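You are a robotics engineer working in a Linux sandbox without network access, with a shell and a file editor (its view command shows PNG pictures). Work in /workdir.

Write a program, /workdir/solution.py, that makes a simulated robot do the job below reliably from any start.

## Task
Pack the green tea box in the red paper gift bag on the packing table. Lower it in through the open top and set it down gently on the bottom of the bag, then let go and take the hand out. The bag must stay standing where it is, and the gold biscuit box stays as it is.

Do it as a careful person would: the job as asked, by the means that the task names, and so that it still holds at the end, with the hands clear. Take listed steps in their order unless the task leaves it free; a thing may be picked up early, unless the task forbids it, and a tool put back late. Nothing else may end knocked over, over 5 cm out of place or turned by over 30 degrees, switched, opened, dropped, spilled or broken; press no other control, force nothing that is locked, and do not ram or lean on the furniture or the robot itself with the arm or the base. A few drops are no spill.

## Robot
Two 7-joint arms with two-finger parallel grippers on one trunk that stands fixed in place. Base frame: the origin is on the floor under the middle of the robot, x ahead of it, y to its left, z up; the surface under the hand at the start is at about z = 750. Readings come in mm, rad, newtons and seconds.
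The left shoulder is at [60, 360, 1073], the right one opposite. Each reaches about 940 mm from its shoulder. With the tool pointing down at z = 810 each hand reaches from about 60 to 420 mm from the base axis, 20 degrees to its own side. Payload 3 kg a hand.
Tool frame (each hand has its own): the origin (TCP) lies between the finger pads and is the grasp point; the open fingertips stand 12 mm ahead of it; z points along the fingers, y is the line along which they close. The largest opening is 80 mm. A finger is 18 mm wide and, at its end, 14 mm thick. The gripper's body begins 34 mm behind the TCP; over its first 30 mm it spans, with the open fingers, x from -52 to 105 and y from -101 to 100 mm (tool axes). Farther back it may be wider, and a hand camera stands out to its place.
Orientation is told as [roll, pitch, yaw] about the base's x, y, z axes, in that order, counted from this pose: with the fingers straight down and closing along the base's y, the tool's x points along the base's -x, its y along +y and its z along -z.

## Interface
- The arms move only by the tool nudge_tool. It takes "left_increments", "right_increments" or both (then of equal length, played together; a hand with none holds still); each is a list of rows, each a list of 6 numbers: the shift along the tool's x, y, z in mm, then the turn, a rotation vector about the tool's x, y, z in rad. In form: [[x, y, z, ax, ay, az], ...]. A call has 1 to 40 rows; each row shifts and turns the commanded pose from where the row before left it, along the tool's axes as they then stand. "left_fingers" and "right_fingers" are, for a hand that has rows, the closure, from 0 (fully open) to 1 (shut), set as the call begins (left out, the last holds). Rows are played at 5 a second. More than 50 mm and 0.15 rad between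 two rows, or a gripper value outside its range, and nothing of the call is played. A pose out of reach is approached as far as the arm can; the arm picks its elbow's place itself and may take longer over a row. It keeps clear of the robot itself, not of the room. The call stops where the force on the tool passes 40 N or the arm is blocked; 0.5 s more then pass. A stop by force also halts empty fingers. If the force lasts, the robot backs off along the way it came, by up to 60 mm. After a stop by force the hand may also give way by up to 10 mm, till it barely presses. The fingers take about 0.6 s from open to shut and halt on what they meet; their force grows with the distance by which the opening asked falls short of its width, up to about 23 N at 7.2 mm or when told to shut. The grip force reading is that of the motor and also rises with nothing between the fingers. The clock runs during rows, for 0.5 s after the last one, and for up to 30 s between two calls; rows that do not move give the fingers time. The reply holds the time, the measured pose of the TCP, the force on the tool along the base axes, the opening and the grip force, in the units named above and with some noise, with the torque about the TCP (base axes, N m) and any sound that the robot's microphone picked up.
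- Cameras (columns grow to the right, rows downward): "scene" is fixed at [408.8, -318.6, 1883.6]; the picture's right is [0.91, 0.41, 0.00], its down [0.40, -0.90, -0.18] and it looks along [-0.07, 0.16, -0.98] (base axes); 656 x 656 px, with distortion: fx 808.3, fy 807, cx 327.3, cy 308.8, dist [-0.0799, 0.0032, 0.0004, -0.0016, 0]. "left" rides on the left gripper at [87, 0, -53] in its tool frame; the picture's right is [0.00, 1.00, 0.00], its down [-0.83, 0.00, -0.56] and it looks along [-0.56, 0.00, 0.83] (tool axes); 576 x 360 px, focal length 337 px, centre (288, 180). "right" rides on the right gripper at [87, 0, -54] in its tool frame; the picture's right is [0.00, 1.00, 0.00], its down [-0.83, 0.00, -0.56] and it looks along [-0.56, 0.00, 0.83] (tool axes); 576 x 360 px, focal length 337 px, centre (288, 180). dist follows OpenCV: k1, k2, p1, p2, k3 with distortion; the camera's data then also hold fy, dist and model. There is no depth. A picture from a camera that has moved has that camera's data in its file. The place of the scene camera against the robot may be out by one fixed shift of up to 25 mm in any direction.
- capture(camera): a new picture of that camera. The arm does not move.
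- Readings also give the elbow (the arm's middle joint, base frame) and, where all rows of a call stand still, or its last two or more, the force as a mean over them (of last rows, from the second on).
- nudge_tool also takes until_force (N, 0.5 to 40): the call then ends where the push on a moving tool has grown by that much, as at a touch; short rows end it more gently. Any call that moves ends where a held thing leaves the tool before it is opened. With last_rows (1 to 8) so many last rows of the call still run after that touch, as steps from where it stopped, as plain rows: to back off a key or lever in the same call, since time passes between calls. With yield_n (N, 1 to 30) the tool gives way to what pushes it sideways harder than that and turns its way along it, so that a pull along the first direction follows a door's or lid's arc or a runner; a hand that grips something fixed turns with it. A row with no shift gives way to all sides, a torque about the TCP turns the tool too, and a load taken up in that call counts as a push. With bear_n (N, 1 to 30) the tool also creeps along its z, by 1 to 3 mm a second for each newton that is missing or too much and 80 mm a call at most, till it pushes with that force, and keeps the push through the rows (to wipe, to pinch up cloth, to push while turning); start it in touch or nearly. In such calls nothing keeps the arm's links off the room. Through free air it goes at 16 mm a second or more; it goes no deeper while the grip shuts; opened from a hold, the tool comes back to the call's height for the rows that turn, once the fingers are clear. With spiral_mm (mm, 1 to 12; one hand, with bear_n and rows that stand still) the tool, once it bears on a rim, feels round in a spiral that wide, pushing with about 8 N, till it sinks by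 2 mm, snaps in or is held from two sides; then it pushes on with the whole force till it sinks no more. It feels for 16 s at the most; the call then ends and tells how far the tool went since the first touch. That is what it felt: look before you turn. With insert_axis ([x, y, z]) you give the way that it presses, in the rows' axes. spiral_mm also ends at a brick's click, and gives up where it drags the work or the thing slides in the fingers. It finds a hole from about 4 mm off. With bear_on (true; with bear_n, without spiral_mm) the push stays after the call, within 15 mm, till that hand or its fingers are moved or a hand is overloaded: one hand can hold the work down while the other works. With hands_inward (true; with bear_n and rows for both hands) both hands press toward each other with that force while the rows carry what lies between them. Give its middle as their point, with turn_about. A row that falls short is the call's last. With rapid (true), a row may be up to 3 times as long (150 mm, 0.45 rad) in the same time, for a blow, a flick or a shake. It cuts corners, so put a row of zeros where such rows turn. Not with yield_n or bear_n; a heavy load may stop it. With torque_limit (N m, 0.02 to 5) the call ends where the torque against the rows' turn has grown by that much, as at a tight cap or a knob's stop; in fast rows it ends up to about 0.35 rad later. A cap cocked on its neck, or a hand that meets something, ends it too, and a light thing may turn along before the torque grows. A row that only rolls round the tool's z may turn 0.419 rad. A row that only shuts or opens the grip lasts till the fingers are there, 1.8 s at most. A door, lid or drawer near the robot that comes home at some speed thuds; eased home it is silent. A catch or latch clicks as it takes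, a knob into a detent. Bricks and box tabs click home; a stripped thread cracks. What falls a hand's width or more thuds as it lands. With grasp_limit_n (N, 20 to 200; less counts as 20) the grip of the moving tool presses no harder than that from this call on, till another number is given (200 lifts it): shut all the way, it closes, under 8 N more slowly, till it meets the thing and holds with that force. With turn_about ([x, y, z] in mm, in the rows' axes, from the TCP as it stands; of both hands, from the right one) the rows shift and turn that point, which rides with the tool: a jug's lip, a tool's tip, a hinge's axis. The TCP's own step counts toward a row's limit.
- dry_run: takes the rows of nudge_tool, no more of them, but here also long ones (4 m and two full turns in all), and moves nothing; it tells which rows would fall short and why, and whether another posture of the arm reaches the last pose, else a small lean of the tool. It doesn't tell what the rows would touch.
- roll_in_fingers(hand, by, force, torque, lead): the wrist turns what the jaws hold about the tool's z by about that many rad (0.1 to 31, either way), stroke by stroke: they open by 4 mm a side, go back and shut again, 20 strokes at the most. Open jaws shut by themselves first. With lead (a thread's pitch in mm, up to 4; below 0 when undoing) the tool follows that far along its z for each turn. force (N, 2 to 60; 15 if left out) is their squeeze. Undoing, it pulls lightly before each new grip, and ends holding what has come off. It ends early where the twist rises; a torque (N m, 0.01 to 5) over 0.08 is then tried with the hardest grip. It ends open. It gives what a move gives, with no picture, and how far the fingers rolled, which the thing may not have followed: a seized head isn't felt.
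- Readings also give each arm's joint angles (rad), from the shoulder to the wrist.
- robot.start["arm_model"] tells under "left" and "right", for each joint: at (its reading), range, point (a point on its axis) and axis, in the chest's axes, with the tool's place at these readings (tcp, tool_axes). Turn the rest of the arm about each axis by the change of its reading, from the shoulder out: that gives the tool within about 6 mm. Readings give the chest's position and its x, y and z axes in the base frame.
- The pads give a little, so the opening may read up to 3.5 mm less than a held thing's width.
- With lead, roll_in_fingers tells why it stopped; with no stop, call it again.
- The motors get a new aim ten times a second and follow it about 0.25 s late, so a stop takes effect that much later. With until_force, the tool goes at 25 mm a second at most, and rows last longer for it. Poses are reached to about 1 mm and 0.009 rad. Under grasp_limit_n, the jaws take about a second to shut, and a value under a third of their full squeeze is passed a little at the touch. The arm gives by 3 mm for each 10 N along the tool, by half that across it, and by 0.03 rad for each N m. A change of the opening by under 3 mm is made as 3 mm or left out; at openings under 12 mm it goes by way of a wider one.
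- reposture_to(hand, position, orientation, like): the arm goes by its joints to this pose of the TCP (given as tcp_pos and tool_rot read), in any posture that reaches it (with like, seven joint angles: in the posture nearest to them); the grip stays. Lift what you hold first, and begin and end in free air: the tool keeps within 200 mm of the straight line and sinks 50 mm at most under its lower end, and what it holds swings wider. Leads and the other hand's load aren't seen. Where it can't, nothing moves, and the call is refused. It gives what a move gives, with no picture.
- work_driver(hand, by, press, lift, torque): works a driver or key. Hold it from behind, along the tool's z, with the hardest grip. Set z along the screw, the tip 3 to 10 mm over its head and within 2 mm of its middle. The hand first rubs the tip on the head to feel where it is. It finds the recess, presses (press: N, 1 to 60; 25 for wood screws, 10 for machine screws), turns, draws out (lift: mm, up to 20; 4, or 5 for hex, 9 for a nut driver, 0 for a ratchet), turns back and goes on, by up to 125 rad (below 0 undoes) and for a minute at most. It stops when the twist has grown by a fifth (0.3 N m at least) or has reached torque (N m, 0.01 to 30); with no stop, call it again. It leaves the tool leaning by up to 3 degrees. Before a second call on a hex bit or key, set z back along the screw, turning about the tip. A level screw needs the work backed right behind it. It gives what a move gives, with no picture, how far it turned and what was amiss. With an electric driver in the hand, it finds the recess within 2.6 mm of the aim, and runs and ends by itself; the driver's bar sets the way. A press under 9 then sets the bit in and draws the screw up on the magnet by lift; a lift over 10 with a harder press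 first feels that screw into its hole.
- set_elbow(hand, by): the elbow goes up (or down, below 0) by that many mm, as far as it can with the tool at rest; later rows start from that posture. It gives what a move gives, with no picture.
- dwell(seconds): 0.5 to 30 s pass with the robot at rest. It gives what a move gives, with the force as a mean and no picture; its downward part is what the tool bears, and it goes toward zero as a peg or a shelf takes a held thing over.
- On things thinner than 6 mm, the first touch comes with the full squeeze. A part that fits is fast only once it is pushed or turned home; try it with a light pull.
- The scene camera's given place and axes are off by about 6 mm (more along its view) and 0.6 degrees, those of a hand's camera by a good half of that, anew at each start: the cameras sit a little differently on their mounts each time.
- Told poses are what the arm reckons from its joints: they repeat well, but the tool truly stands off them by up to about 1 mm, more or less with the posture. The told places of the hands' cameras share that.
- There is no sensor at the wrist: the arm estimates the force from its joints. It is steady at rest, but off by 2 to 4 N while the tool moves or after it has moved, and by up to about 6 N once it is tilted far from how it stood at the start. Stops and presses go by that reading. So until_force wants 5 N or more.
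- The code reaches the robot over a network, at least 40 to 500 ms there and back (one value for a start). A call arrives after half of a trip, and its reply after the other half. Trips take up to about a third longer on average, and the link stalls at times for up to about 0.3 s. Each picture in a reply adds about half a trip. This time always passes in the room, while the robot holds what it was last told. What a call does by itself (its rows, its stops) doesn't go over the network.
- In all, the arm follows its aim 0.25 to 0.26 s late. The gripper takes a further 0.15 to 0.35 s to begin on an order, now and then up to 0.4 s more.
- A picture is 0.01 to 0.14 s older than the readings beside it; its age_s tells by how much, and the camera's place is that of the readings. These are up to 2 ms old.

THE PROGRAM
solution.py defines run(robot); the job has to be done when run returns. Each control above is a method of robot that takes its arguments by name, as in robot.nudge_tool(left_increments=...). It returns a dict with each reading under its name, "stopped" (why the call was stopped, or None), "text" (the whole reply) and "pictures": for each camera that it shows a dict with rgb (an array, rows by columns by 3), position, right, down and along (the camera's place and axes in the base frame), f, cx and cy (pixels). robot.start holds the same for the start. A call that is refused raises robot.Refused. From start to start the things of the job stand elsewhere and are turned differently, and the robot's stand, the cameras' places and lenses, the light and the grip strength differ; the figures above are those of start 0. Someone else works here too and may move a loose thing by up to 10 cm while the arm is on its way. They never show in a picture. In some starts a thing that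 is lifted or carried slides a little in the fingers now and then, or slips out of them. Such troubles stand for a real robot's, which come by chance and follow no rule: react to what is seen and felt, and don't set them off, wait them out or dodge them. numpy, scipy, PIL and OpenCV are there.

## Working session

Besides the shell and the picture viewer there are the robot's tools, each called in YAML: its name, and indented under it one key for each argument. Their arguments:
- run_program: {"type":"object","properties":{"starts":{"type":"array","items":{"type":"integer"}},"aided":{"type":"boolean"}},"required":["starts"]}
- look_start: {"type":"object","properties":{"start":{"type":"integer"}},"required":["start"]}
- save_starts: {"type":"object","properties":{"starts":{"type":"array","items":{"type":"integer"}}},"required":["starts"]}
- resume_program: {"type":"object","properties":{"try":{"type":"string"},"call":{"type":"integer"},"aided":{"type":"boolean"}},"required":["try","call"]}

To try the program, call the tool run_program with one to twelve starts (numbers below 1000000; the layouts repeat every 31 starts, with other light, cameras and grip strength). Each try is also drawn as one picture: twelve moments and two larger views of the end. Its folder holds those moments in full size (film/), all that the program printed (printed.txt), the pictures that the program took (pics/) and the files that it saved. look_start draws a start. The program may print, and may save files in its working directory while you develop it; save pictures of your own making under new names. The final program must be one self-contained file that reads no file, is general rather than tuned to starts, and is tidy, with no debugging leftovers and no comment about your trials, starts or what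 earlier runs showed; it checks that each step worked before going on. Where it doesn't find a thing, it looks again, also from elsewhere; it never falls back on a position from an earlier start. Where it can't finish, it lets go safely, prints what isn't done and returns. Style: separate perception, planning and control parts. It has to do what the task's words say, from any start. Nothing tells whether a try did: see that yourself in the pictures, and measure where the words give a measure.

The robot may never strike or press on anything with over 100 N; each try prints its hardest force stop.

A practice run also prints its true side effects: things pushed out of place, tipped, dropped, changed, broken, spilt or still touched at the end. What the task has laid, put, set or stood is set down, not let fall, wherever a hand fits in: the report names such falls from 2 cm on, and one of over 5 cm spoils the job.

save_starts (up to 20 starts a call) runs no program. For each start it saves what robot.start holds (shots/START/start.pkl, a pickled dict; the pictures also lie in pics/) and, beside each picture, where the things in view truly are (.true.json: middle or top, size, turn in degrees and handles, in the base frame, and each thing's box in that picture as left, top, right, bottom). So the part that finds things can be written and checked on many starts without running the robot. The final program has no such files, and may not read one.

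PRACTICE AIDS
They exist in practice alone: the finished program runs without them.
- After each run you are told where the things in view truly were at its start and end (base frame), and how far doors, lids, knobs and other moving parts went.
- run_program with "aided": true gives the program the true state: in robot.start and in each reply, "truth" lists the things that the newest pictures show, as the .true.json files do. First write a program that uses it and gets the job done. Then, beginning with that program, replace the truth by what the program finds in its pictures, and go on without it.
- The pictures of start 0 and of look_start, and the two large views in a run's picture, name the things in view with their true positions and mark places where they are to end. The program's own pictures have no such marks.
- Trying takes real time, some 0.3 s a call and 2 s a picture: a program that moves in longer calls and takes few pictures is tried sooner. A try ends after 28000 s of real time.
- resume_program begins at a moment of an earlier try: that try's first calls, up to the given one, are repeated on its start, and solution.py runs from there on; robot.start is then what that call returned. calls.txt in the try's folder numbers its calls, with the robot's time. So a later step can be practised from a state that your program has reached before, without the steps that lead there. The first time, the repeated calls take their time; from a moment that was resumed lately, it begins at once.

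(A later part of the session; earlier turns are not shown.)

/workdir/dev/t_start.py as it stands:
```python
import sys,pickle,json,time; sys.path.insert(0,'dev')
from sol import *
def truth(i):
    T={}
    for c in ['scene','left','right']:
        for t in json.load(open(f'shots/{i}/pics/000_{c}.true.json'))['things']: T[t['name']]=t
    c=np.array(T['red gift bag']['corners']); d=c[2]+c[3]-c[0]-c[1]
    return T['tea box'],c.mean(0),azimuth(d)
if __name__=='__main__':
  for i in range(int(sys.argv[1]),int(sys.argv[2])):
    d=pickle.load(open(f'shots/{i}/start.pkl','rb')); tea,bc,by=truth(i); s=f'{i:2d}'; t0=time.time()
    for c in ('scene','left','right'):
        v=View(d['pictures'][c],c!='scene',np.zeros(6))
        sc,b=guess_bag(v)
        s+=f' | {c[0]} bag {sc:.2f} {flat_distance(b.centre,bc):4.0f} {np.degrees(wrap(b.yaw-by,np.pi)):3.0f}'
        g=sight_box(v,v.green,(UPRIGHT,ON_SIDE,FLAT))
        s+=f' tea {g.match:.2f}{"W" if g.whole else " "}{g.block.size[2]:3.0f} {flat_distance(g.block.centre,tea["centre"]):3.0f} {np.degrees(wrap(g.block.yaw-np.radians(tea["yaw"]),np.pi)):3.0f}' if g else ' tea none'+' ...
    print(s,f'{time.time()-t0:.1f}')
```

```bash
cd /workdir; cat src/4_job.py
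```

```text
# ======================================================================================================
# The job
# ======================================================================================================

MOST_ROUNDS, MOST_SETBACKS_IN_A_ROW, MOST_PEN_ROUNDS = 60, 6, 5
SEARCH_PLACES = [np.array([x, y, TABLE_Z]) for x in (500.0, 800.0) for y in (0.0, 350.0, -350.0, 650.0)]
ALL_ROUND = np.pi / 2 * np.arange(4)

# The looks at the tea box: how far aside in x and y, from what distance, and the match that will do.
TEA_LOOKS = ((0, 0, 400, 0.85), (0, 0, 400, 0.85), (60, 0, 450, 0.85), (-60, 0, 450, 0.8), (0, 60, 450, 0.7),
             (0, 0, 370, 0.7))


def round_about(place):
    return [place + 180 * direction(bearing) for bearing in ALL_ROUND]


class Job:
    def __init__(self, robot):
        self.body, self.scene = Body(robot), Scene()
        self.mounts = dict.fromkeys(("scene", *HANDS), np.zeros(6))
        self.uncalibrated = set(HANDS)
        self.hands = list(HANDS)        # in the order of preference
        self.packers = []               # those that reach into the bag
        self.table_views = []           # by the free hands since the last setback
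        self.taken_from = None          # the hand's pose at the last grasp
        self.as_found = None            # the bag, the gold box and the pen before anything was handled
        self.has_slipped = self.set_down_in_bag = False
        self.note_roughly([self.view(camera, picture) for camera, picture in robot.start["pictures"].items()])

    # ---- Looking ----

    def view(self, camera, picture=None):
        view = View(picture or self.body.picture(camera), camera in HANDS, self.mounts[camera])
        if camera in self.uncalibrated and self.body.opening(camera) > FULL_OPENING - 2:
            mount = fit_mount(view.mounted(np.zeros(6)), self.body.tool(camera), self.body.opening(camera))
            if mount is not None:
                self.mounts[camera] = view.mount = mount
                self.uncalibrated.remove(camera)
        if camera in HANDS and not self.body.loads[camera]:
            self.table_views.append(view)
        return view

    def note_roughly(self, views):
        """Fill in what is not known from the best of these pictures."""
        if not self.scene.bag:
            score, bag = max(map(guess_bag, views), key=lambda guess: guess[0])
            self.scene.bag = bag if score > 0.22 else None
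        if not self.scene.tea:
            self.scene.tea = best_box(map(sight_tea, views), 0.45)
        if not self.scene.gold:
            self.scene.gold = best_box(map(sight_gold, views), 0.6)

    def look_at(self, target, headings, distance):
        """A picture from above by a free hand; None if none gets there."""
        stances = [stance for stance in self.stances() if not stance.load]
        motion = plan_look(stances, target, headings, distance, self.scene.everything)
        if not motion:
            return None
        self.travel(motion)
        return self.view(motion.hand)

    def search(self, name):
        """Look about until the bag or the tea box is known roughly."""
        if not getattr(self.scene, name):
            self.note_roughly([self.view(camera) for camera in ("scene", *HANDS)])
        for place in SEARCH_PLACES:
            if getattr(self.scene, name):
                return
            view = self.look_at(place, (0.0, np.pi), 600.0)
            self.note_roughly([view] * bool(view) + [self.view("scene")])
        if not getattr(self.scene, name):
            raise Setback(f"the {name} was not found")

    def measure_bag(self):
        """Fit the bag's rim in a picture from above; gives that picture."""
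        for distance in (310.0, 310.0, 340.0, 280.0):
            self.search("bag")
            guess = self.scene.bag
            self.choose_hands()
            view = self.look_at(guess.centre, guess.yaw + ALL_ROUND[1::2], distance)
            if not view:
                continue
            score, rough = guess_bag(view)
            fit = fit_rim(view, rough)
            if fit.match > 0.6 and fit.length > 600 and fit.ends > 60:
                self.scene.bag = fit.bag
                return view
            self.scene.bag = rough if score > 0.22 else None
        raise Setback("the bag's rim could not be made out")

    def measure_tea(self):
        """Fit the tea box in a picture from above, stepping aside if glare spoils the fit; gives that picture."""
        for aside_x, aside_y, distance, least_match in TEA_LOOKS:
            self.search("tea")
            guess = self.scene.tea
            view = self.look_at(guess.centre + [aside_x, aside_y, guess.size[2] / 2], guess.yaw + ALL_ROUND, distance)
            if not view:
                continue
            seen = sight_tea(view)
            self.scene.tea = best_box([seen], 0.45)
            if seen and seen.whole and seen.match > least_match and flat_distance(seen.block.centre, guess.centre) < 50:
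                return view
        raise Setback("the tea box could not be made out")

    def measure_gold(self, view):
        """Fit the gold box in that picture, or in one of its own if it stands near the tea box and is not seen well."""
        def fits_in(view):
            seen = view and sight_gold(view)
            if seen and seen.match > 0.7 and (seen.whole or not self.scene.gold):
                self.scene.gold = seen.block
                return seen.whole
            return False

        if not fits_in(view) and self.scene.gold and flat_distance(self.scene.gold.centre, self.scene.tea.centre) < 250:
            fits_in(self.look_at(self.scene.gold.centre + UPRIGHT[2] / 2 * UP, self.scene.gold.yaw + ALL_ROUND, 400.0))

    def find_pen(self, places):
        """The pen in the hands' latest pictures, else where the scene camera has it or at those places; or None."""
        pen = first_of(map(sight_pen, reversed(self.table_views)))
        if pen:
            return pen
        hint = sight_pen(self.view("scene"))
        views = (self.look_at(place, ALL_ROUND, 450.0) for place in ([hint.centre] if hint else []) + places)
        return first_of(map(sight_pen, filter(None, views)))

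    def survey(self):
        """Measure the things anew; gives whether the tea box is seen in the bag."""
        view = self.measure_bag()
        seen = sight_tea(view)
        if seen and self.scene.bag.holds(seen.block):
            return True
        view = self.measure_tea()
        if self.scene.bag.holds(self.scene.tea):
            return True
        self.measure_gold(view)
        return False

    def check_load(self, hand):
        """See how the box sits in the fingers now; gives the picture."""
        view = self.view(hand)
        load = sight_held_box(view, self.body.tool(hand), self.body.loads[hand])
        if load:
            self.body.loads[hand] = load
        return view, bool(load)

    # ---- Moving ----

    def stances(self):
        """How the arms stand, and then the other postures that a free arm could change to."""
        present = [self.body.stance(hand) for hand in self.hands]
        others = [repostured(stance, swivel) for stance in present for swivel in SWIVELS if not stance.load]
        return present + [stance for stance in others if stance]

    def choose_hands(self):
        """Prefer an arm that can pack, and of those the one nearer to its work."""
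        self.packers = [hand for hand in HANDS if can_pack(self.body.stance(hand), self.scene)]
        things = [thing.centre for thing in (self.scene.bag, self.scene.tea) if thing]
        farthest = {hand: max(flat_distance(chain.shoulder, thing) for thing in things)
                    for hand, chain in self.body.chains.items()}
        self.hands.sort(key=lambda hand: (hand not in self.packers, farthest[hand]))

    def make_room(self, *motions):
        """Take the other arm out of the way of these motions, if it is in it."""
        busy, other = self.body.stance(motions[0].hand), HANDS[1 - HANDS.index(motions[0].hand)]
        swept = np.vstack([motion.spheres for motion in motions])
        gap = gap_between(self.body.stance(other).spheres, swept)
        if gap > 35.0:
            return
        postures = [stance for stance in self.stances() if stance.chain.hand == other]
        motion = first_of(plan_giving_way(idle, busy, swept, self.scene.everything, margin)
                          for margin in (50.0, 15.0) if margin > gap for idle in postures)
        if motion:
            self.body.assume(motion.start)
            self.body.move(other, motion.waypoints)
        elif gap < 0:
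            raise Setback("the other arm can't get out of the way")

    def travel(self, motion, *then, pace=None):
        self.make_room(motion, *then)
        self.body.assume(motion.start)
        self.body.move(motion.hand, motion.waypoints, pace)

    def come_close(self, approach, *then):
        """Bring the open hand over the tea box and see that it is still where it was; gives the box."""
        self.body.set_fingers(approach.hand, approach.start.opening)
        self.travel(approach, *then)
        view = self.view(approach.hand)
        seen = refit_box(view, view.green, self.scene.tea, (40, 20, 12, 8))
        if seen.match < 0.6 or displacement(seen.block, self.scene.tea, 45.0) > 10:
            raise Setback("the tea box has moved")
        return seen.block

    def pick_up(self, pick, *then):
        """Close the fingers on the tea box; gives the hand."""
        body, hand = self.body, pick.approach.hand
        self.scene.tea = self.come_close(pick.approach, pick.descent, *then)
        pose = pick.grip.on(self.scene.tea)
        try:
            body.feel_along(hand, [pose.backed(STAND_OFF - 10), pose])
            expected = self.scene.tea.seen_from(body.tool(hand))
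            between = sight_held_box(self.view(hand), body.tool(hand), expected)
            if not between or np.linalg.norm(between.centre - expected.centre) > 7:
                raise Setback("the tea box is not between the fingers")
            body.take(hand, replace(between, centre=between.centre * [1, 0, 1]))
        except Setback:
            body.set_fingers(hand, pick.grip.opening)
            body.move(hand, [pose.backed(STAND_OFF)], GENTLE_PACE)
            raise
        self.taken_from = body.pose(hand)
        return hand

    def carry_to(self, hand, poses, planned=None):
        """Take the held box to just above the table, level, with the hand at the first of these places that will do."""
        stance = self.body.stance(hand)
        level = (replace(pose, lean=level_lean(pose, stance.load)) for pose in poses)
        motion = first_of(plan_put(stance, pose, self.scene.bystanders, margin, floor)
                          for pose in level for margins in MARGINS for floor in FLOORS for margin in margins) or planned
        if not motion:
            raise Setback("there is no room to put the box down")
        self.travel(replace(motion, start=stance), pace=GENTLE_PACE)

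    def put_down(self, hand, poses, planned=None):
        """Stand the held box on the table with the hand at one of these places, and draw the hand back."""
        body = self.body
        self.carry_to(hand, poses, planned)
        _, load_seen = self.check_load(hand)
        if abs(level_lean(body.pose(hand), body.loads[hand]) - body.pose(hand).lean) > np.radians(4):
            self.carry_to(hand, [body.pose(hand)])
        self.let_go(hand, 12.0 if load_seen else 26.0)
        body.back_off(hand, STAND_OFF)

    def let_go(self, hand, slack):
        self.body.touch_down(hand, slack)
        self.scene.tea = as_resting(self.body.loads[hand].carried_by(self.body.tool(hand)))
        self.body.set_fingers(hand, RELEASE_OPENING)

    def hover_over_bag(self, hand):
        """Carry the held box over the bag's mouth, following the bag if it has been moved; gives the way in.

        The box hides most of the rim from this hand's camera; where that leaves doubt, the free hand looks.
        """
        body, bag_steady = self.body, False
        for _ in range(3):
            bag, packing = self.scene.bag, plan_packing(body.stance(hand), self.scene)
            if not packing:
                raise Setback("the hand can't get into the bag from here")
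            self.travel(packing.carry, packing.descent)
            view, load_seen = self.check_load(hand)
            lean = level_lean(packing.descent.end.pose, body.loads[hand])
            if not load_seen or abs(lean - PACKING_LEAN) > np.radians(6):
                raise Setback("the box has shifted in the fingers")
            if bag_steady or shows_in_place(view, bag):
                return packing.entry.waypoints(bag, lean)
            self.measure_bag()
            bag_steady = displacement(self.scene.bag, bag, 100.0) < 10
        raise Setback("the bag is not where it was measured")

    # ---- Steps ----

    def pack(self, step):
        """Take the box, lower it to the bottom of the bag, let go and take the hand out."""
        body, hand = self.body, self.pick_up(step.pick, step.lift)
        body.move(hand, step.lift.waypoints[:1], GENTLE_PACE)
        body.move(hand, step.lift.waypoints[1:])
        way_in = self.hover_over_bag(hand)
        way_in.append(resting_pose(way_in[-1], body.loads[hand]).shifted(20 * UP))
        try:
            body.feel_along(hand, way_in)
            self.let_go(hand, 18.0)
            self.set_down_in_bag = True
        finally:
            height = body.pose(hand).point[2]
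            body.move(hand, [pose for pose in reversed(way_in) if pose.point[2] > height], (8.0, 0.03))

    def move(self, step):
        self.put_down(self.pick_up(step.pick, step.carry), [step.carry.end.pose], step.carry)

    def begin_stroke(self, step):
        """Bring the fingertips over the box; gives the hand and its way, fitted to where the box is seen from there."""
        seen = self.come_close(step.approach, step.stroke)
        return step.stroke.hand, [pose.going_with(self.scene.tea, seen) for pose in step.stroke.waypoints]

    def tip(self, step):
        hand, way = self.begin_stroke(step)
        self.body.feel_along(hand, way[:1])
        self.body.move(hand, way[1:], TIP_PACE)
        self.scene.tea = step.after

    def drag(self, step):
        """Bear on the box and slide it; if the fingertips catch on the way, the next step begins from there."""
        body, (hand, way) = self.body, self.begin_stroke(step)
        body.feel_along(hand, [way[0].backed(20.0)])
        if not body.play(hand, [way[0].backed(-8.0)], TOUCH_PACE, until_force=TOUCH_FORCE):
            raise Setback("the fingertips did not meet the box")
        under_hand = self.scene.tea.seen_from(body.tool(hand))
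        body.play(hand, way[1:-1], DRAG_PACE, bear_n=DRAG_FORCE)
        self.scene.tea = as_resting(under_hand.carried_by(body.tool(hand)))
        body.play(hand, [body.pose(hand).shifted(STAND_OFF * UP)], LOADED_PACE)

    def choose_step(self):
        """Plan; if nothing can be done, see more of the table round the tea box and beside the bag, and plan again."""
        tea, bag = self.scene.tea, self.scene.bag
        round_tea = [(place, ALL_ROUND, 450.0) for place in round_about(tea.centre)]
        beside_bag = [(bag.point(0, across, 0), bag.yaw + ALL_ROUND[1::2], 520.0) for across in (200, -200)]
        for looks in ([], round_tea + beside_bag):
            for look in looks:
                self.look_at(*look)
            self.scene.clutter = Clutter(self.table_views, self.scene.tea)
            self.choose_hands()
            step = self.packers and StepPlanner(self.stances(), self.packers).next_step(self.scene)
            if step:
                return step
        raise Setback("no arm finds a way to take the box into the bag")

    def clear_hands(self):
        """Stand a held box down, open the fingers and take the hands up."""
        for hand in HANDS:
            if self.body.loads[hand]:
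                self.put_down(hand, poses_to_put_back(self.body.stance(hand), self.taken_from, self.scene))
            self.body.set_fingers(hand, max(self.body.opening(hand), RELEASE_OPENING))
            stance = self.body.stance(hand)
            lift = lowest(stance.spheres[:len(HAND_SPHERES)]) < RIM_Z and plan_lift(stance, self.scene.everything)
            if lift:
                self.travel(lift)

    # ---- After a fall ----

    def lay_pen_back(self, pen, before):
        for place in round_about((pen.centre + before.centre) / 2) + [pen.centre]:
            view = self.look_at(place, pen.yaw + ALL_ROUND, 450.0)
        pen = (view and sight_pen(view)) or pen
        self.scene.clutter = Clutter(self.table_views, pen)
        step = plan_pen_return(self.stances(), pen, before, self.scene.bystanders)
        if not step:
            raise Setback("no arm finds a way to lay the pen back")
        body, pick, hand = self.body, step.pick, step.carry.hand
        body.set_fingers(hand, PEN_OPENING)
        self.travel(pick.approach, pick.descent, step.carry)
        if pen_match(self.view(hand), pen) < 0.5:
            raise Setback("the pen has moved")
        try:
            body.feel_along(hand, pick.descent.waypoints)
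            body.take(hand, pick.loaded.load)
            body.play(hand, step.carry.waypoints, GENTLE_PACE)
            body.touch_down(hand, 6.0)
        finally:
            body.set_fingers(hand, PEN_OPENING)
            body.back_off(hand, STAND_OFF)

    def restore_pen(self, before):
        """Lay the pen back if it has been pushed away; gives whether it is seen in its place."""
        for _ in range(MOST_PEN_ROUNDS):
            try:
                self.clear_hands()
                self.table_views = []
                pen = self.find_pen([before.centre] + round_about(before.centre) + SEARCH_PLACES)
                if not pen or is_in_place(pen, before):
                    return bool(pen)
                self.lay_pen_back(pen, before)
            except Setback as setback:
                print(f"Setback: {setback}.")
        return False

    def gold_stands(self, before):
        views = (self.look_at(place, before.yaw + ALL_ROUND, 420.0)
                 for place in [before.centre] + round_about(before.centre))
        gold = first_of(best_box([sight_gold(view)], 0.6) for view in views if view)
        return bool(gold) and displacement(gold, before, 45.0) < 50.0

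    def see_to_surroundings(self):
        """Check what the falling box may have hit. Only the pen is put right: bag and gold box are to be left alone."""
        bag, gold, pen = self.as_found
        if pen and not self.restore_pen(pen):
            print("Not done: the pen is not back in its place.")
        if displacement(self.scene.bag, bag, 100.0) > 50.0:
            print("Not done: the bag does not stand where it stood.")
        if gold and not self.gold_stands(gold):
            print("Not done: the gold box does not stand as it stood.")

    # ---- The whole ----

    def pack_tea(self):
        """Go on step by step until the tea box is seen in the bag; gives whether it is."""
        setbacks = 0
        for _ in range(MOST_ROUNDS):
            try:
                self.clear_hands()
                if self.survey():
                    return True
                if not self.as_found:
                    self.as_found = self.scene.bag, self.scene.gold, self.find_pen(round_about(self.scene.tea.centre))
                step = self.choose_step()
                {Pack: self.pack, Move: self.move, Tip: self.tip, Drag: self.drag}[type(step)](step)
                setbacks = 0
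            except Slip as slip:
                print(f"Setback: {slip}.")
                self.scene.tea = Block.resting(slip.place, 0.0, UPRIGHT)
                self.has_slipped, self.table_views = True, []
            except Setback as setback:
                print(f"Setback: {setback}.")
                setbacks, self.table_views = setbacks + 1, []
                if setbacks == MOST_SETBACKS_IN_A_ROW:
                    break
        return False

    def run(self):
        packed = self.pack_tea()
        if not packed:
            print("Not done: the tea box is not packed in the bag.")
        elif not self.set_down_in_bag:
            print("Not done: the tea box is in the bag, but it fell in and was not set down.")
        else:
            print("The tea box is packed in the bag.")
        try:
            if packed and self.has_slipped:
                self.see_to_surroundings()
            self.clear_hands()
        except Setback as setback:
            print(f"Not done: the last checks and the clearing of the hands were cut short, as {setback}.")


def run(robot):
    Job(robot).run()
```

```bash
cd /workdir; cat dev/fake.py dev/many.sh dev/build.sh dev/tail.py; ls dev runs
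```

```text
"""Kinematic stand-in for the robot: perception replaced by truth."""
import sys,pickle,json,time,os; sys.path.insert(0,'dev')
import sol
from sol import *
from t_start import truth
np.set_printoptions(suppress=True,linewidth=200,precision=0)
def layout(i):
    f=f'dev/lay_{i}.pkl'
    if not os.path.exists(f):
        d=pickle.load(open(f'shots/{i}/start.pkl','rb')); tea,bc,by=truth(i); S=[]
        for c in ('scene','left','right'):
            v=View(d['pictures'][c],c!='scene',np.zeros(6)); S.append(sight_box(v,v.gold,(UPRIGHT,)))
        gold=best_box(S,0.4)
        known={2:(650,-203),3:(738,230),4:(730,-70),5:(559,230),6:(784,-70),7:(528,330),8:(547,-20),9:(650,-55),10:(650,400),11:(584,-120),12:(539,-70)}
        if i in known: gold=Block.resting(known[i],np.pi/2,UPRIGHT)
        if direction(by+np.pi/2)@bc<0: by+=np.pi
        d=dict(d,pictures={})
        pickle.dump((d,bc,by,tea['centre'],np.radians(tea['yaw']),gold.centre,gold.yaw),open(f,'wb'))
    d,bc,by,tc,ty,gc,gy=pickle.load(open(f,'rb'))
    return d,Scene(Bag(at_height(bc,RIM_Z),by),Block.resting(tc,ty,UPRIGHT),Block.resting(gc,gy,UPRIGHT))
for _i in range(40): layout(_i)
class World: pass
W=World()
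class FakeView:
    def __init__(s,*a): s.green='g'; s.gold='o'
    def mounted(s,m): return s
class FakeClutter(Clutter):
    def __init__(s,views,tea):
        g=level_grid(s.CELL,TABLE_Z); p=g.reshape(-1,3); q=(p-W.origin)@W.axes; s.corner,s.rooms=g[0,0,:2],[]
        for lv in s.LEVELS[:-1]-TABLE_Z:
            bare=(q[:,0]>-300)&(q[:,0]<520)&(q[:,1]<790)&(q[:,1]>-490)&(np.linalg.norm(p-tea.centre,axis=1)<480)
            for b in W.others:
                if b.size[2]+15>lv: bare&=b.distance(p+UP)>6
            bare&=(W.bag.block.distance(p+UP)>5)&(W.gold.distance(p+UP)>15)
            bare|=tea.distance(p)<20
            s.rooms.append(s.CELL*cv2.distanceTransform(bare.reshape(g.shape[:2]).astype(np.uint8),cv2.DIST_L2,5))
sol.View=FakeView; sol.Clutter=FakeClutter; sol.fit_mount=lambda *a:np.zeros(6)
sol.guess_bag=lambda v:(1.0,W.bag); sol.fit_rim=lambda *a:RimFit(W.bag,1,1000,200)
sol.sight_box=lambda v,c,s:Sighting(W.tea if c=='g' else W.gold,1.0,True)
sol.sight_gold=lambda v:Sighting(W.gold,1.0,True)
sol.refit_box=lambda *a:Sighting(W.tea,1.0,True); sol.sight_held_box=lambda v,t,e:e
class Robot:
    class Refused(Exception): pass
    def __init__(s,d):
        s.start=dict(d,pictures={'scene':{1:1}}); s.r=dict(d); s.b=Body(s); s.held=None; s.rows=0; s.heldrows=0
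    def capture(s,camera): return {'pictures':{camera:{1:1}}}
    def reposture_to(s,hand,like,position,orientation):
        OUT.append(f"rep{np.abs(np.array(like)-s.r[hand+'_joint angles']).max():.1f}"); s.r=dict(s.r,stopped=None); s.r[hand+'_joint angles']=like; return s.r
    def nudge_tool(s,**k):
        h='left' if 'left_increments' in k else 'right'; s.b.readings=s.r; T=s.b.tool(h); q=s.b.joints(h); ch=copy(s.b.chains[h]); ch.low=ch.low-0.1; ch.high=ch.high+0.1
        r=dict(s.r,stopped=None)
        if h+'_fingers' in k:
            w=80*(1-k[h+'_fingers'])
            if w<1: w=44; s.held=(h,W.tea.seen_from(T))
            elif s.held and s.held[0]==h: W.tea=as_resting(s.held[1].carried_by(T)); s.held=None
            r[h+'_gripper_width']=w
        for row in k[h+'_increments']:
            N=Frame(T.point+T.axes@row[:3],T.axes@turn_matrix(row[3:])); q2=ch.track(q,N)
            if q2 is None or np.any((q2<ch.low)|(q2>ch.high)): print('   short'); break
            T,q=N,q2; s.rows+=1
            if s.held and s.held[0]==h:
                z=s.held[1].carried_by(T).corners[:,2].min()
                if z<TABLE_Z+1 and k.get('until_force'): r['stopped']='touch'; break
        if k.get('until_force')==TOUCH_FORCE and not s.held: r['stopped']='touch'
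        r[h+'_tcp_pos']=T.point; r[h+'_tool_rot']=Rotation.from_matrix(T.axes@TOOL_AT_ZERO).as_euler('xyz'); r[h+'_joint angles']=q
        s.r=r; return r
def show(b): return f"{b.centre[:2]} y{np.degrees(wrap(b.yaw,np.pi)):.0f} h{b.size[2]:.0f}"
class J(Job):
    def choose_step(s):
        t=time.time(); st=super().choose_step(); t=time.time()-t
        if isinstance(st,(Tip,Drag)): OUT.append(f"{type(st).__name__} {st.stroke.hand[0]} g{gap_to(st.stroke.spheres,s.scene.bystanders):.0f} {t:.0f}s"+(f" ln{np.degrees(st.stroke.end.pose.lean):.0f} {show(st.after)}" if isinstance(st,Drag) else ''))
        else:
            g=st.pick.grip; o=f"{type(st).__name__} {st.pick.approach.hand[0]} ln{np.degrees(g.lean):.0f} o{g.offset:.0f} w{g.opening:.0f} g{gap_to(st.pick.descent.spheres,s.scene.bystanders):.0f} {t:.0f}s"
            OUT.append(o)
        return st
    def tip(s,st): super().tip(st); W.tea=st.after
    def drag(s,st): super().drag(st); W.tea=st.after
    def travel(s,m,*then,pace=None):
        if m.start.load and pace: OUT.append(f"(up{max(x.load.carried_by(x.pose).corners[:,2].min() for x in m.stances)-750:.0f} d{flat_distance(m.start.pose.point,m.end.pose.point):.0f})")
        super().travel(m,*then,pace=pace)
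OUT=[]; sol.MOST_SETBACKS_IN_A_ROW=int(os.environ.get("SB",2))
def run_case(i,seed=None,size=None):
    d,sc=layout(i%31); d=dict(layout(i)[0]); W.bag,W.tea,W.gold=sc.bag,sc.tea,sc.gold
    W.axes=yaw_matrix(np.round((sc.bag.yaw+np.pi/2)/(np.pi/4))*np.pi/4); W.origin=at_height(sc.bag.centre,TABLE_Z)-(50 if i%31 in (8,24) else 0)*W.axes[:,0]
    W.others=[Block.resting(W.origin+W.axes@[x,y,0],azimuth(W.axes[:,0])+a,sz) for x,y,a,sz in ((5,615,0,(45,45,78)),(-30,485,1.5,(140,16,16)),(30,730,0,(140,110,20)),(170,715,0,(80,130,2)))]
    if seed is not None:
        rng=np.random.default_rng(seed*100+i)
        while True:
            base=sc.tea.centre+(size!=UPRIGHT)*max(rng.uniform(-0.7,0.9),0)*(sc.bag.point(0,-60,0)-sc.tea.centre)
            r=rng.uniform(20,100 if size==UPRIGHT else 160); t=Block.resting(base+r*direction(rng.uniform(0,7)),rng.uniform(0,7),size)
            if gap_to(edge_spheres(t),[W.bag.block,W.gold,*W.others])>0 and -300<((t.corners-W.origin)@W.axes)[:,0].min(): W.tea=t; break
    OUT.clear(); first=show(W.tea); sol.print=lambda *a:OUT.append(str(a[0])); t=time.time()
    J(Robot(d)).run()
    print(f"{i:2d} {first}:",' | '.join(OUT).replace('The tea box is packed in the bag.','OK'),f'{time.time()-t:.0f}s',flush=True)
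if __name__=='__main__':
    a=sys.argv[1:]; ids=[int(x) for x in a[0].split(',')] if ',' in a[0] else range(*map(int,a[0].split('-')))
    for i in ids:
        run_case(i,*((int(a[1]),{'u':UPRIGHT,'s':ON_SIDE,'f':FLAT}[a[2]]) if len(a)>1 else ()))
#!/bin/bash
# many.sh "seed size" ... : all layouts for each, two at a time; results in /tmp/many_*.txt
cd /workdir; export OMP_NUM_THREADS=1 OPENBLAS_NUM_THREADS=1
[ "$1" = n ] && { shift; python3 dev/fake.py 0-31 | cut -c1-200; }
printf '%s\n' "$@" | xargs -P 2 -I{} bash -c 'timeout 1500 python3 dev/fake.py 0-31 {} > "/tmp/many_$(echo {} | tr -d " ").txt" 2>&1'
for a in "$@"; do f="/tmp/many_$(echo $a | tr -d ' ').txt"; echo "== $a: $(grep -c 'OK [0-9]*s' $f) OK"; grep 'Setback\|Not done\|Error\| [0-9][0-9][0-9]s$' $f | cut -c1-420; done
#!/bin/bash
cd /workdir; cat src/[0-9]_*.py > dev/sol.py; cp dev/sol.py solution.py
if [ -n "$1" ]; then cat dev/$1 >> solution.py; fi


# ---------------- development tail ----------------
import pickle as _pickle, time as _time
np.set_printoptions(suppress=True, linewidth=200, precision=1)
_PICS = []
import builtins as _bi
_LOG = open("log.txt", "w")
def print(*a):
    _bi.print(*a, file=_LOG, flush=True)
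    if not str(a[0]).startswith(" "): _bi.print(*a)
def _truth(reply):
    t = reply.get("truth")
    if not t: return ""
    out = []
    for x in (t["things"] if isinstance(t, dict) else t):
        if x["name"] == "tea box": out.append(f"tea {x.get('centre')} y{x.get('yaw')} t{x.get('tilt')}")
        if x["name"] == "red gift bag": out.append(f"bag {np.mean(x['corners'], axis=0) if 'corners' in x else x.get('centre')} top {x.get('top_z')}")
    return " TRUE " + "; ".join(out)
_nudge = Body.nudge
def nudge(self, hand, rows, **o):
    try: return _nudge(self, hand, rows, **o)
    finally:
        r = self.readings; p = self.pose(hand)
        print(f"  t{r['time']:.0f} {hand[0]} {len(rows)}r {p.point} hd{np.degrees(wrap(p.heading)):.0f} ln{np.degrees(p.lean):.0f} w{r[hand+'_gripper_width']} F{r[hand+'_wrist_force']} q{np.round(r[hand+'_joint angles'],2).tolist()}", (r['stopped'] or '')[:110], ('TEXT ' + ' | '.join(l for l in r['text'].split('\n') if not l.startswith(('left_', 'right_', 'chest', 'time')))[:400]) if any(k in r['text'] for k in ('short', 'reach', 'sound', 'heard', 'thud', 'block')) else '')
Body.nudge = nudge
def picture(self, camera):
    r = self.robot.capture(camera=camera); p = dict(r["pictures"][camera])
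    print(f"  pic{len(_PICS)} {camera}{_truth(r)}")
    _PICS.append(dict(p, cam=camera, state={k: v for k, v in self.readings.items() if k not in ('pictures', 'text', 'truth')}, truth=r.get("truth")))
    return p
Body.picture = picture
def _log(name, show):
    f = globals()[name]
    def g(*a, **k):
        r = f(*a, **k); print(f"    {name}:", show(r, *a)); return r
    globals()[name] = g
_b = lambda b: f"{b.centre} y{np.degrees(wrap(b.yaw, np.pi)):.1f}"
_log("fit_rim", lambda r, *a: f"{_b(r.bag)} m{r.match:.2f} len{r.length:.0f} ends{r.ends:.0f}")
_log("sight_box", lambda r, v, c, s: r and f"{'tea' if len(s) > 1 else 'gold'} {_b(r.block)} m{r.match:.2f} {r.whole}")
_log("sight_held_box", lambda r, v, t, e: r and f"d{r.centre - e.centre} swing{np.degrees(turn_vector(r.axes @ e.axes.T)[1]):.1f}")
_log("fit_mount", lambda r, *a: r if r is None else r[:3])
_log("plan_giving_way", lambda r, *a: r and r.end.pose.point)
_refit = refit_box
def refit_box(v, c, g, *a):
    r = _refit(v, c, g, *a)
    if a: print(f"    refit: {_b(r.block)} m{r.match:.2f}")
    return r
_hover = Job.hover_over_bag
def hover(self, hand):
    p = plan_packing(self.body.stance(hand), self.scene)
    if p: print(f"    entry side {p.entry.side} tw{np.degrees(p.entry.twist):.0f} ease{np.degrees(p.entry.ease):.0f} rim{p.rim_gap:.1f} q{np.round(p.descent.end.joints, 2).tolist()}")
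    return _hover(self, hand)
Job.hover_over_bag = hover
_choose = Job.choose_step
def choose(self):
    st = _choose(self)
    if isinstance(st, (Tip, Drag)): print(f"{type(st).__name__} {st.stroke.hand[0]} gap{gap_to(st.stroke.spheres, self.scene.bystanders):.0f} ln{np.degrees(st.stroke.end.pose.lean):.0f} {_b(self.scene.tea)} to {_b(st.after)}")
    else:
        g = st.pick.grip
        print(f"{type(st).__name__} h{self.scene.tea.size[2]:.0f} {st.pick.approach.hand[0]} ln{np.degrees(g.lean):.0f} o{g.offset:.0f} w{g.opening:.0f} gap{gap_to(st.pick.descent.spheres, self.scene.bystanders):.0f}" + (f" to {st.carry.end.pose.point[:2]}" if isinstance(st, Move) else ""))
    return st
Job.choose_step = choose
_assume = Body.assume
def assume(self, st):
    h = st.chain.hand; q = self.joints(h); _assume(self, st)
    if np.abs(st.joints - q).max() > 0.1: print(f"  reposture {h} {np.round(q, 2).tolist()} -> {np.round(self.joints(h), 2).tolist()} asked {np.round(st.joints, 2).tolist()} t{self.readings['time']}")
Body.assume = assume
def run(robot):
    try: Job(robot).run()
    finally: _pickle.dump(_PICS, open("pics.pkl", "wb"))
_log("sight_pen", lambda r, *a: r and f"{r.centre} y{np.degrees(wrap(r.yaw)):.0f}")
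_log("plan_pen_return", lambda r, *a: r and f"{r.carry.hand} ln{np.degrees(r.pick.grip.lean):.0f} o{r.pick.grip.offset:.0f} hd{np.degrees(wrap(r.pick.grip.heading)):.0f} to {r.carry.end.pose.point} up{max(lowest(s.spheres) for s in r.carry.stances) - TABLE_Z:.0f} cpu{_time.process_time():.0f}")
_lay = Job.lay_pen_back
def lay(self, pen, before):
    print(f"Pen {pen.centre} y{np.degrees(wrap(pen.yaw)):.0f} was {before.centre} y{np.degrees(wrap(before.yaw)):.0f}"); return _lay(self, pen, before)
Job.lay_pen_back = lay
dev:
b.sh
build.sh
cases.py
col.py
cord.py
e_wrap.py
ed.py
fake.py
fing.py
fing2.py
fing3.py
lay.py
lay_0.pkl
lay_1.pkl
lay_10.pkl
lay_11.pkl
lay_12.pkl
lay_13.pkl
lay_14.pkl
lay_15.pkl
lay_16.pkl
lay_17.pkl
lay_18.pkl
lay_19.pkl
lay_2.pkl
lay_20.pkl
lay_21.pkl
lay_22.pkl
lay_23.pkl
lay_24.pkl
lay_25.pkl
lay_26.pkl
lay_27.pkl
lay_28.pkl
lay_29.pkl
lay_3.pkl
lay_30.pkl
lay_31.pkl
lay_32.pkl
lay_33.pkl
lay_34.pkl
lay_35.pkl
lay_36.pkl
lay_37.pkl
lay_38.pkl
lay_39.pkl
lay_4.pkl
lay_5.pkl
lay_6.pkl
lay_7.pkl
lay_8.pkl
lay_9.pkl
lg.sh
lib0.py
m.png
m2.png
m_left.png
m_right.png
m_scene.png
many.sh
mont.py
ov.py
ov2.py
ov3.py
ovh.py
par.sh
pics.py
r2.sh
risk.py
riskmap.py
sheet.py
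slips.py
sol.py
sol_a.py
sol_b.py
sol_base.py
sol_c.py
sol_v10.py
sol_v8_tested.py
solution_final_v11.py
solution_final_v12.py
src_v1
src_v10
src_v11
src_v12
src_v13_dropped
src_v14a
src_v2
src_v3
src_v4
src_v5
src_v6
src_v7
src_v8
src_v9
story.py
t_back.py
t_bagtrack.py
t_box.py
t_cl.py
t_clut.py
t_dbg.py
t_fall.py
t_fit.py
t_flat.py
t_gap.py
t_gl.py
t_gloss.py
t_green.py
t_held.py
t_hov.py
t_l1.py
t_margin.py
t_mc.py
t_pen.py
t_pk.py
t_plan.py
t_prof.py
t_re.py
t_rim.py
t_rough.py
t_start.py
t_top.py
t_way.py
t_why.py
tail.py
tail_drag.py
tail_drop.py
tail_flat.py
tail_gold0.py
tail_gold1.py
tail_log14a.py
tail_pen.py
tail_plan.py
tail_shelf.py
tail_slip.py
tail_x.py
tr.py
tri.py

runs:
003_start0
004_start0
005_start0
006_start0
007_start0
008_start28
009_start1
010_start1
011_start0
012_start1
012_start10
012_start11
012_start12
012_start2
012_start3
012_start4
012_start5
012_start6
012_start7
012_start8
012_start9
013_start36
013_start4
013_start5
013_start67
014_start2
015_start2
016_start2
017_start2
018_start2
019_start2
020_start2
021_start2
022_start2
023_start2
024_start2
025_start2
026_start2
027_start2
028_start1
029_start1
029_start12
029_start13
029_start14
029_start15
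029_start16
029_start17
029_start18
029_start19
029_start2
029_start7
029_start9
030_start1
031_start1
031_start20
031_start21
031_start22
031_start23
031_start24
031_start25
031_start26
031_start27
031_start29
031_start32
031_start63
032_start32
033_start32
034_start32
035_start32
036_start28
037_start28
038_start20
038_start32
039_start0
039_start10
039_start11
039_start3
039_start4
039_start5
039_start6
039_start8
040_start11
040_start13
040_start15
040_start16
040_start18
040_start19
040_start2
040_start21
040_start25
040_start28
040_start7
040_start9
041_start18
042_start105
042_start107
042_start110
042_start113
042_start115
042_start116
042_start117
042_start119
042_start120
042_start122
042_start123
042_start94
043_start124
043_start125
043_start126
043_start127
043_start128
043_start129
043_start130
043_start131
043_start132
043_start133
043_start134
043_start135
044_start128
044_start131
044_start136
044_start137
044_start138
044_start139
044_start140
044_start141
044_start142
044_start143
044_start144
044_start145
045_start146
045_start147
045_start148
045_start149
045_start150
045_start151
045_start152
045_start153
045_start154
045_start155
045_start156
045_start157
047_start158
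047_start159
047_start160
047_start161
047_start162
047_start163
047_start164
047_start165
047_start166
047_start167
047_start168
047_start169
049_start131
049_start148
049_start152
049_start153
049_start167
049_start169
050_start131
050_start148
050_start152
050_start153
050_start167
050_start169
051_start170
051_start171
051_start172
051_start173
051_start174
051_start175
051_start176
051_start177
051_start178
051_start179
051_start180
051_start181
052_start180
053_start182
053_start183
053_start184
053_start185
053_start186
053_start187
053_start188
053_start189
053_start190
053_start191
053_start192
053_start193
054_start0
054_start13
054_start27
054_start28
054_start29
054_start3
054_start7
054_start9
055_start0
055_start10
055_start13
055_start16
055_start18
055_start182
055_start21
055_start25
055_start3
055_start5
056_start0
056_start25
056_start8
057_start0
057_start13
057_start16
057_start174
057_start184
057_start25
057_start3
057_start5
```

```bash
cd /workdir; bash dev/build.sh; tail -5 solution.py; cat runs/057_start5/printed.txt | cut -c1-200; ls runs/057_start5; grep -n "Drag\|Tip\|sight_box: tea\|Setback" runs/057_start5/log.txt | cut -c1-170 | head -80
```

```text
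            print(f"Not done: the last checks and the clearing of the hands were cut short, as {setback}.")


def run(robot):
    Job(robot).run()
Pack h130 l ln22 o28 w70 gap25
Setback: the load slipped out of the fingers.
Pack h130 l ln22 o28 w70 gap37
Setback: the load slipped out of the fingers.
Drag l gap25 ln-30 [392.  437.8 772.5] y-14.3 to [340.  270.  772.5] y-14.3
Drag l gap13 ln30 [344.7 276.6 772.5] y-14.5 to [370.  510.  772.5] y15.5
Drag l gap17 ln30 [359.7 510.  772.5] y15.9 to [340.  270.  772.5] y15.9
Drag l gap20 ln30 [346.4 283.5 772.5] y16.0 to [370.  510.  772.5] y16.0
Drag l gap33 ln15 [375.1 508.4 772.5] y15.9 to [340.  540.  772.5] y15.9
Drag l gap32 ln15 [342.7 538.6 772.5] y15.9 to [340.  570.  772.5] y15.9
Tip l gap30 ln0 [340.1 567.  772.5] y16.1 to [362.3 490.1 795. ] y16.1
Move h90 l ln-45 o45 w70 gap32 to [333.8 562.1]
Setback: the load slipped out of the fingers.
Move h90 l ln35 o-45 w70 gap14 to [357.5 525. ]
Pack h130 l ln22 o28 w70 gap91
The tea box is packed in the bag.
calls.txt
film
film.png
log.txt
pics
pics.pkl
printed.txt
solution.py
3:    sight_box: tea [566.7 329.4 815. ] y30.9 m0.94 True
4:    sight_box: tea [555.3 347.9 815. ] y-32.4 m0.70 False
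5:    sight_box: tea [560.2 335.6 815. ] y32.0 m0.85 True
17:    sight_box: tea [559.8 327.3 815. ] y30.8 m0.96 False
20:    sight_box: tea [559.6 330.4 815. ] y31.0 m0.94 True
34:Setback: the load slipped out of the fingers.
40:    sight_box: tea [570.1 348.6 815. ] y-19.0 m0.69 False
43:    sight_box: tea [584.6 367.  815. ] y34.9 m0.95 True
57:Setback: the load slipped out of the fingers.
62:    sight_box: tea [389.3 437.7 772.5] y-14.1 m0.84 False
65:    sight_box: tea [433.6 427.6 815. ] y76.6 m0.69 False
68:    sight_box: tea [392.  437.8 772.5] y-14.3 m0.96 True
71:Drag l gap25 ln-30 [392.  437.8 772.5] y-14.3 to [340.  270.  772.5] y-14.3
85:    sight_box: tea [314.9 278.8 772.5] y-11.2 m0.72 False
88:    sight_box: tea [344.7 276.6 772.5] y-14.5 m0.96 True
91:Drag l gap13 ln30 [344.7 276.6 772.5] y-14.5 to [370.  510.  772.5] y15.5
105:    sight_box: tea [354.6 427.2 795. ] y10.0 m0.49 False
109:    sight_box: tea [359.7 510.  772.5] y15.9 m0.95 True
112:Drag l gap17 ln30 [359.7 510.  772.5] y15.9 to [340.  270.  772.5] y15.9
127:    sight_box: tea [350.5 259.6 795. ] y16.0 m0.87 False
131:    sight_box: tea [346.4 283.5 772.5] y16.0 m0.94 True
138:Drag l gap20 ln30 [346.4 283.5 772.5] y16.0 to [370.  510.  772.5] y16.0
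153:    sight_box: tea [373.1 403.1 815. ] y10.0 m0.47 False
157:    sight_box: tea [375.1 508.4 772.5] y15.9 m0.95 True
160:Drag l gap33 ln15 [375.1 508.4 772.5] y15.9 to [340.  540.  772.5] y15.9
176:    sight_box: tea [342.7 538.6 772.5] y15.9 m0.95 True
179:Drag l gap32 ln15 [342.7 538.6 772.5] y15.9 to [340.  570.  772.5] y15.9
196:    sight_box: tea [340.1 567.  772.5] y16.1 m0.95 True
199:Tip l gap30 ln0 [340.1 567.  772.5] y16.1 to [362.3 490.1 795. ] y16.1
212:    sight_box: tea [345.6 432.7 795. ] y20.0 m0.49 False
216:    sight_box: tea [361.6 492.5 795. ] y15.6 m0.93 True
229:Setback: the load slipped out of the fingers.
239:    sight_box: tea [370.4 512.4 795. ] y4.4 m0.95 True
268:    sight_box: tea [337.7 540.2 815. ] y-40.7 m0.93 True
298:    sight_box: tea [ 485.9 -103.2  815. ] y2.5 m0.97 True
```

```bash
cd /workdir; cat dev/pics.py dev/ed.py dev/sheet.py; nproc; free -g
```

```text
import sys,glob,json; sys.path.insert(0,'dev')
from sol import *
from PIL import Image
np.set_printoptions(suppress=True,linewidth=200,precision=2)
def load(f):
    d=json.load(open(f[:-4]+'.json')); d['rgb']=np.array(Image.open(f).convert('RGB'))
    v=View(d,'scene' not in f,np.zeros(6)); v.rgb=d['rgb']; return v
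def rectify(v,c,yaw,z,half=(100,40),cell=0.25):
    xs,ys=np.meshgrid(np.arange(-half[0],half[0],cell),np.arange(-half[1],half[1],cell))
    p=at_height(c,z)+xs.reshape(-1,1)*direction(yaw)-ys.reshape(-1,1)*direction(yaw+np.pi/2)
    px=v.project(p).astype(np.float32).reshape(*xs.shape,2)
    return cv2.remap(v.rgb,px,None,cv2.INTER_LINEAR)
def sub(p,a,b):
    s=open(p).read(); assert s.count(a)==1,(p,a,s.count(a)); open(p,'w').write(s.replace(a,b))
def between(p,a,b,new):
    s=open(p).read(); i=s.index(a); j=s.index(b,i) if b else len(s); open(p,'w').write(s[:i]+new+s[j:])
H,V,P,C,J='src/0_head.py','src/1_perception.py','src/2_planning.py','src/3_control.py','src/4_job.py'
import sys,glob,json,numpy as np,cv2
from PIL import Image
fs=[f for f in sorted(glob.glob(sys.argv[1]+'/pics/*.png')) if 'scene' not in f and '/000_' not in f]
a,b=int(sys.argv[2]),int(sys.argv[3]); cols=int(sys.argv[4]) if len(sys.argv)>4 else 4
w=1600//cols; h=w*360//576; T=[]
for f in fs[a:b]:
    im=cv2.resize(np.array(Image.open(f).convert('RGB')),(w,h),interpolation=cv2.INTER_AREA); cv2.putText(im,f.split('/')[-1][:5],(3,14),0,0.5,(255,255,0),1); T.append(im)
while len(T)%cols: T.append(np.zeros_like(T[0]))
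Image.fromarray(np.vstack([np.hstack(T[i:i+cols]) for i in range(0,len(T),cols)])).save(sys.argv[5] if len(sys.argv)>5 else 'dev/m.png'); print(len(fs))
2
               total        used        free      shared  buff/cache   available
Mem:               3           0           3           0           0           3
Swap:              0           0           0
```

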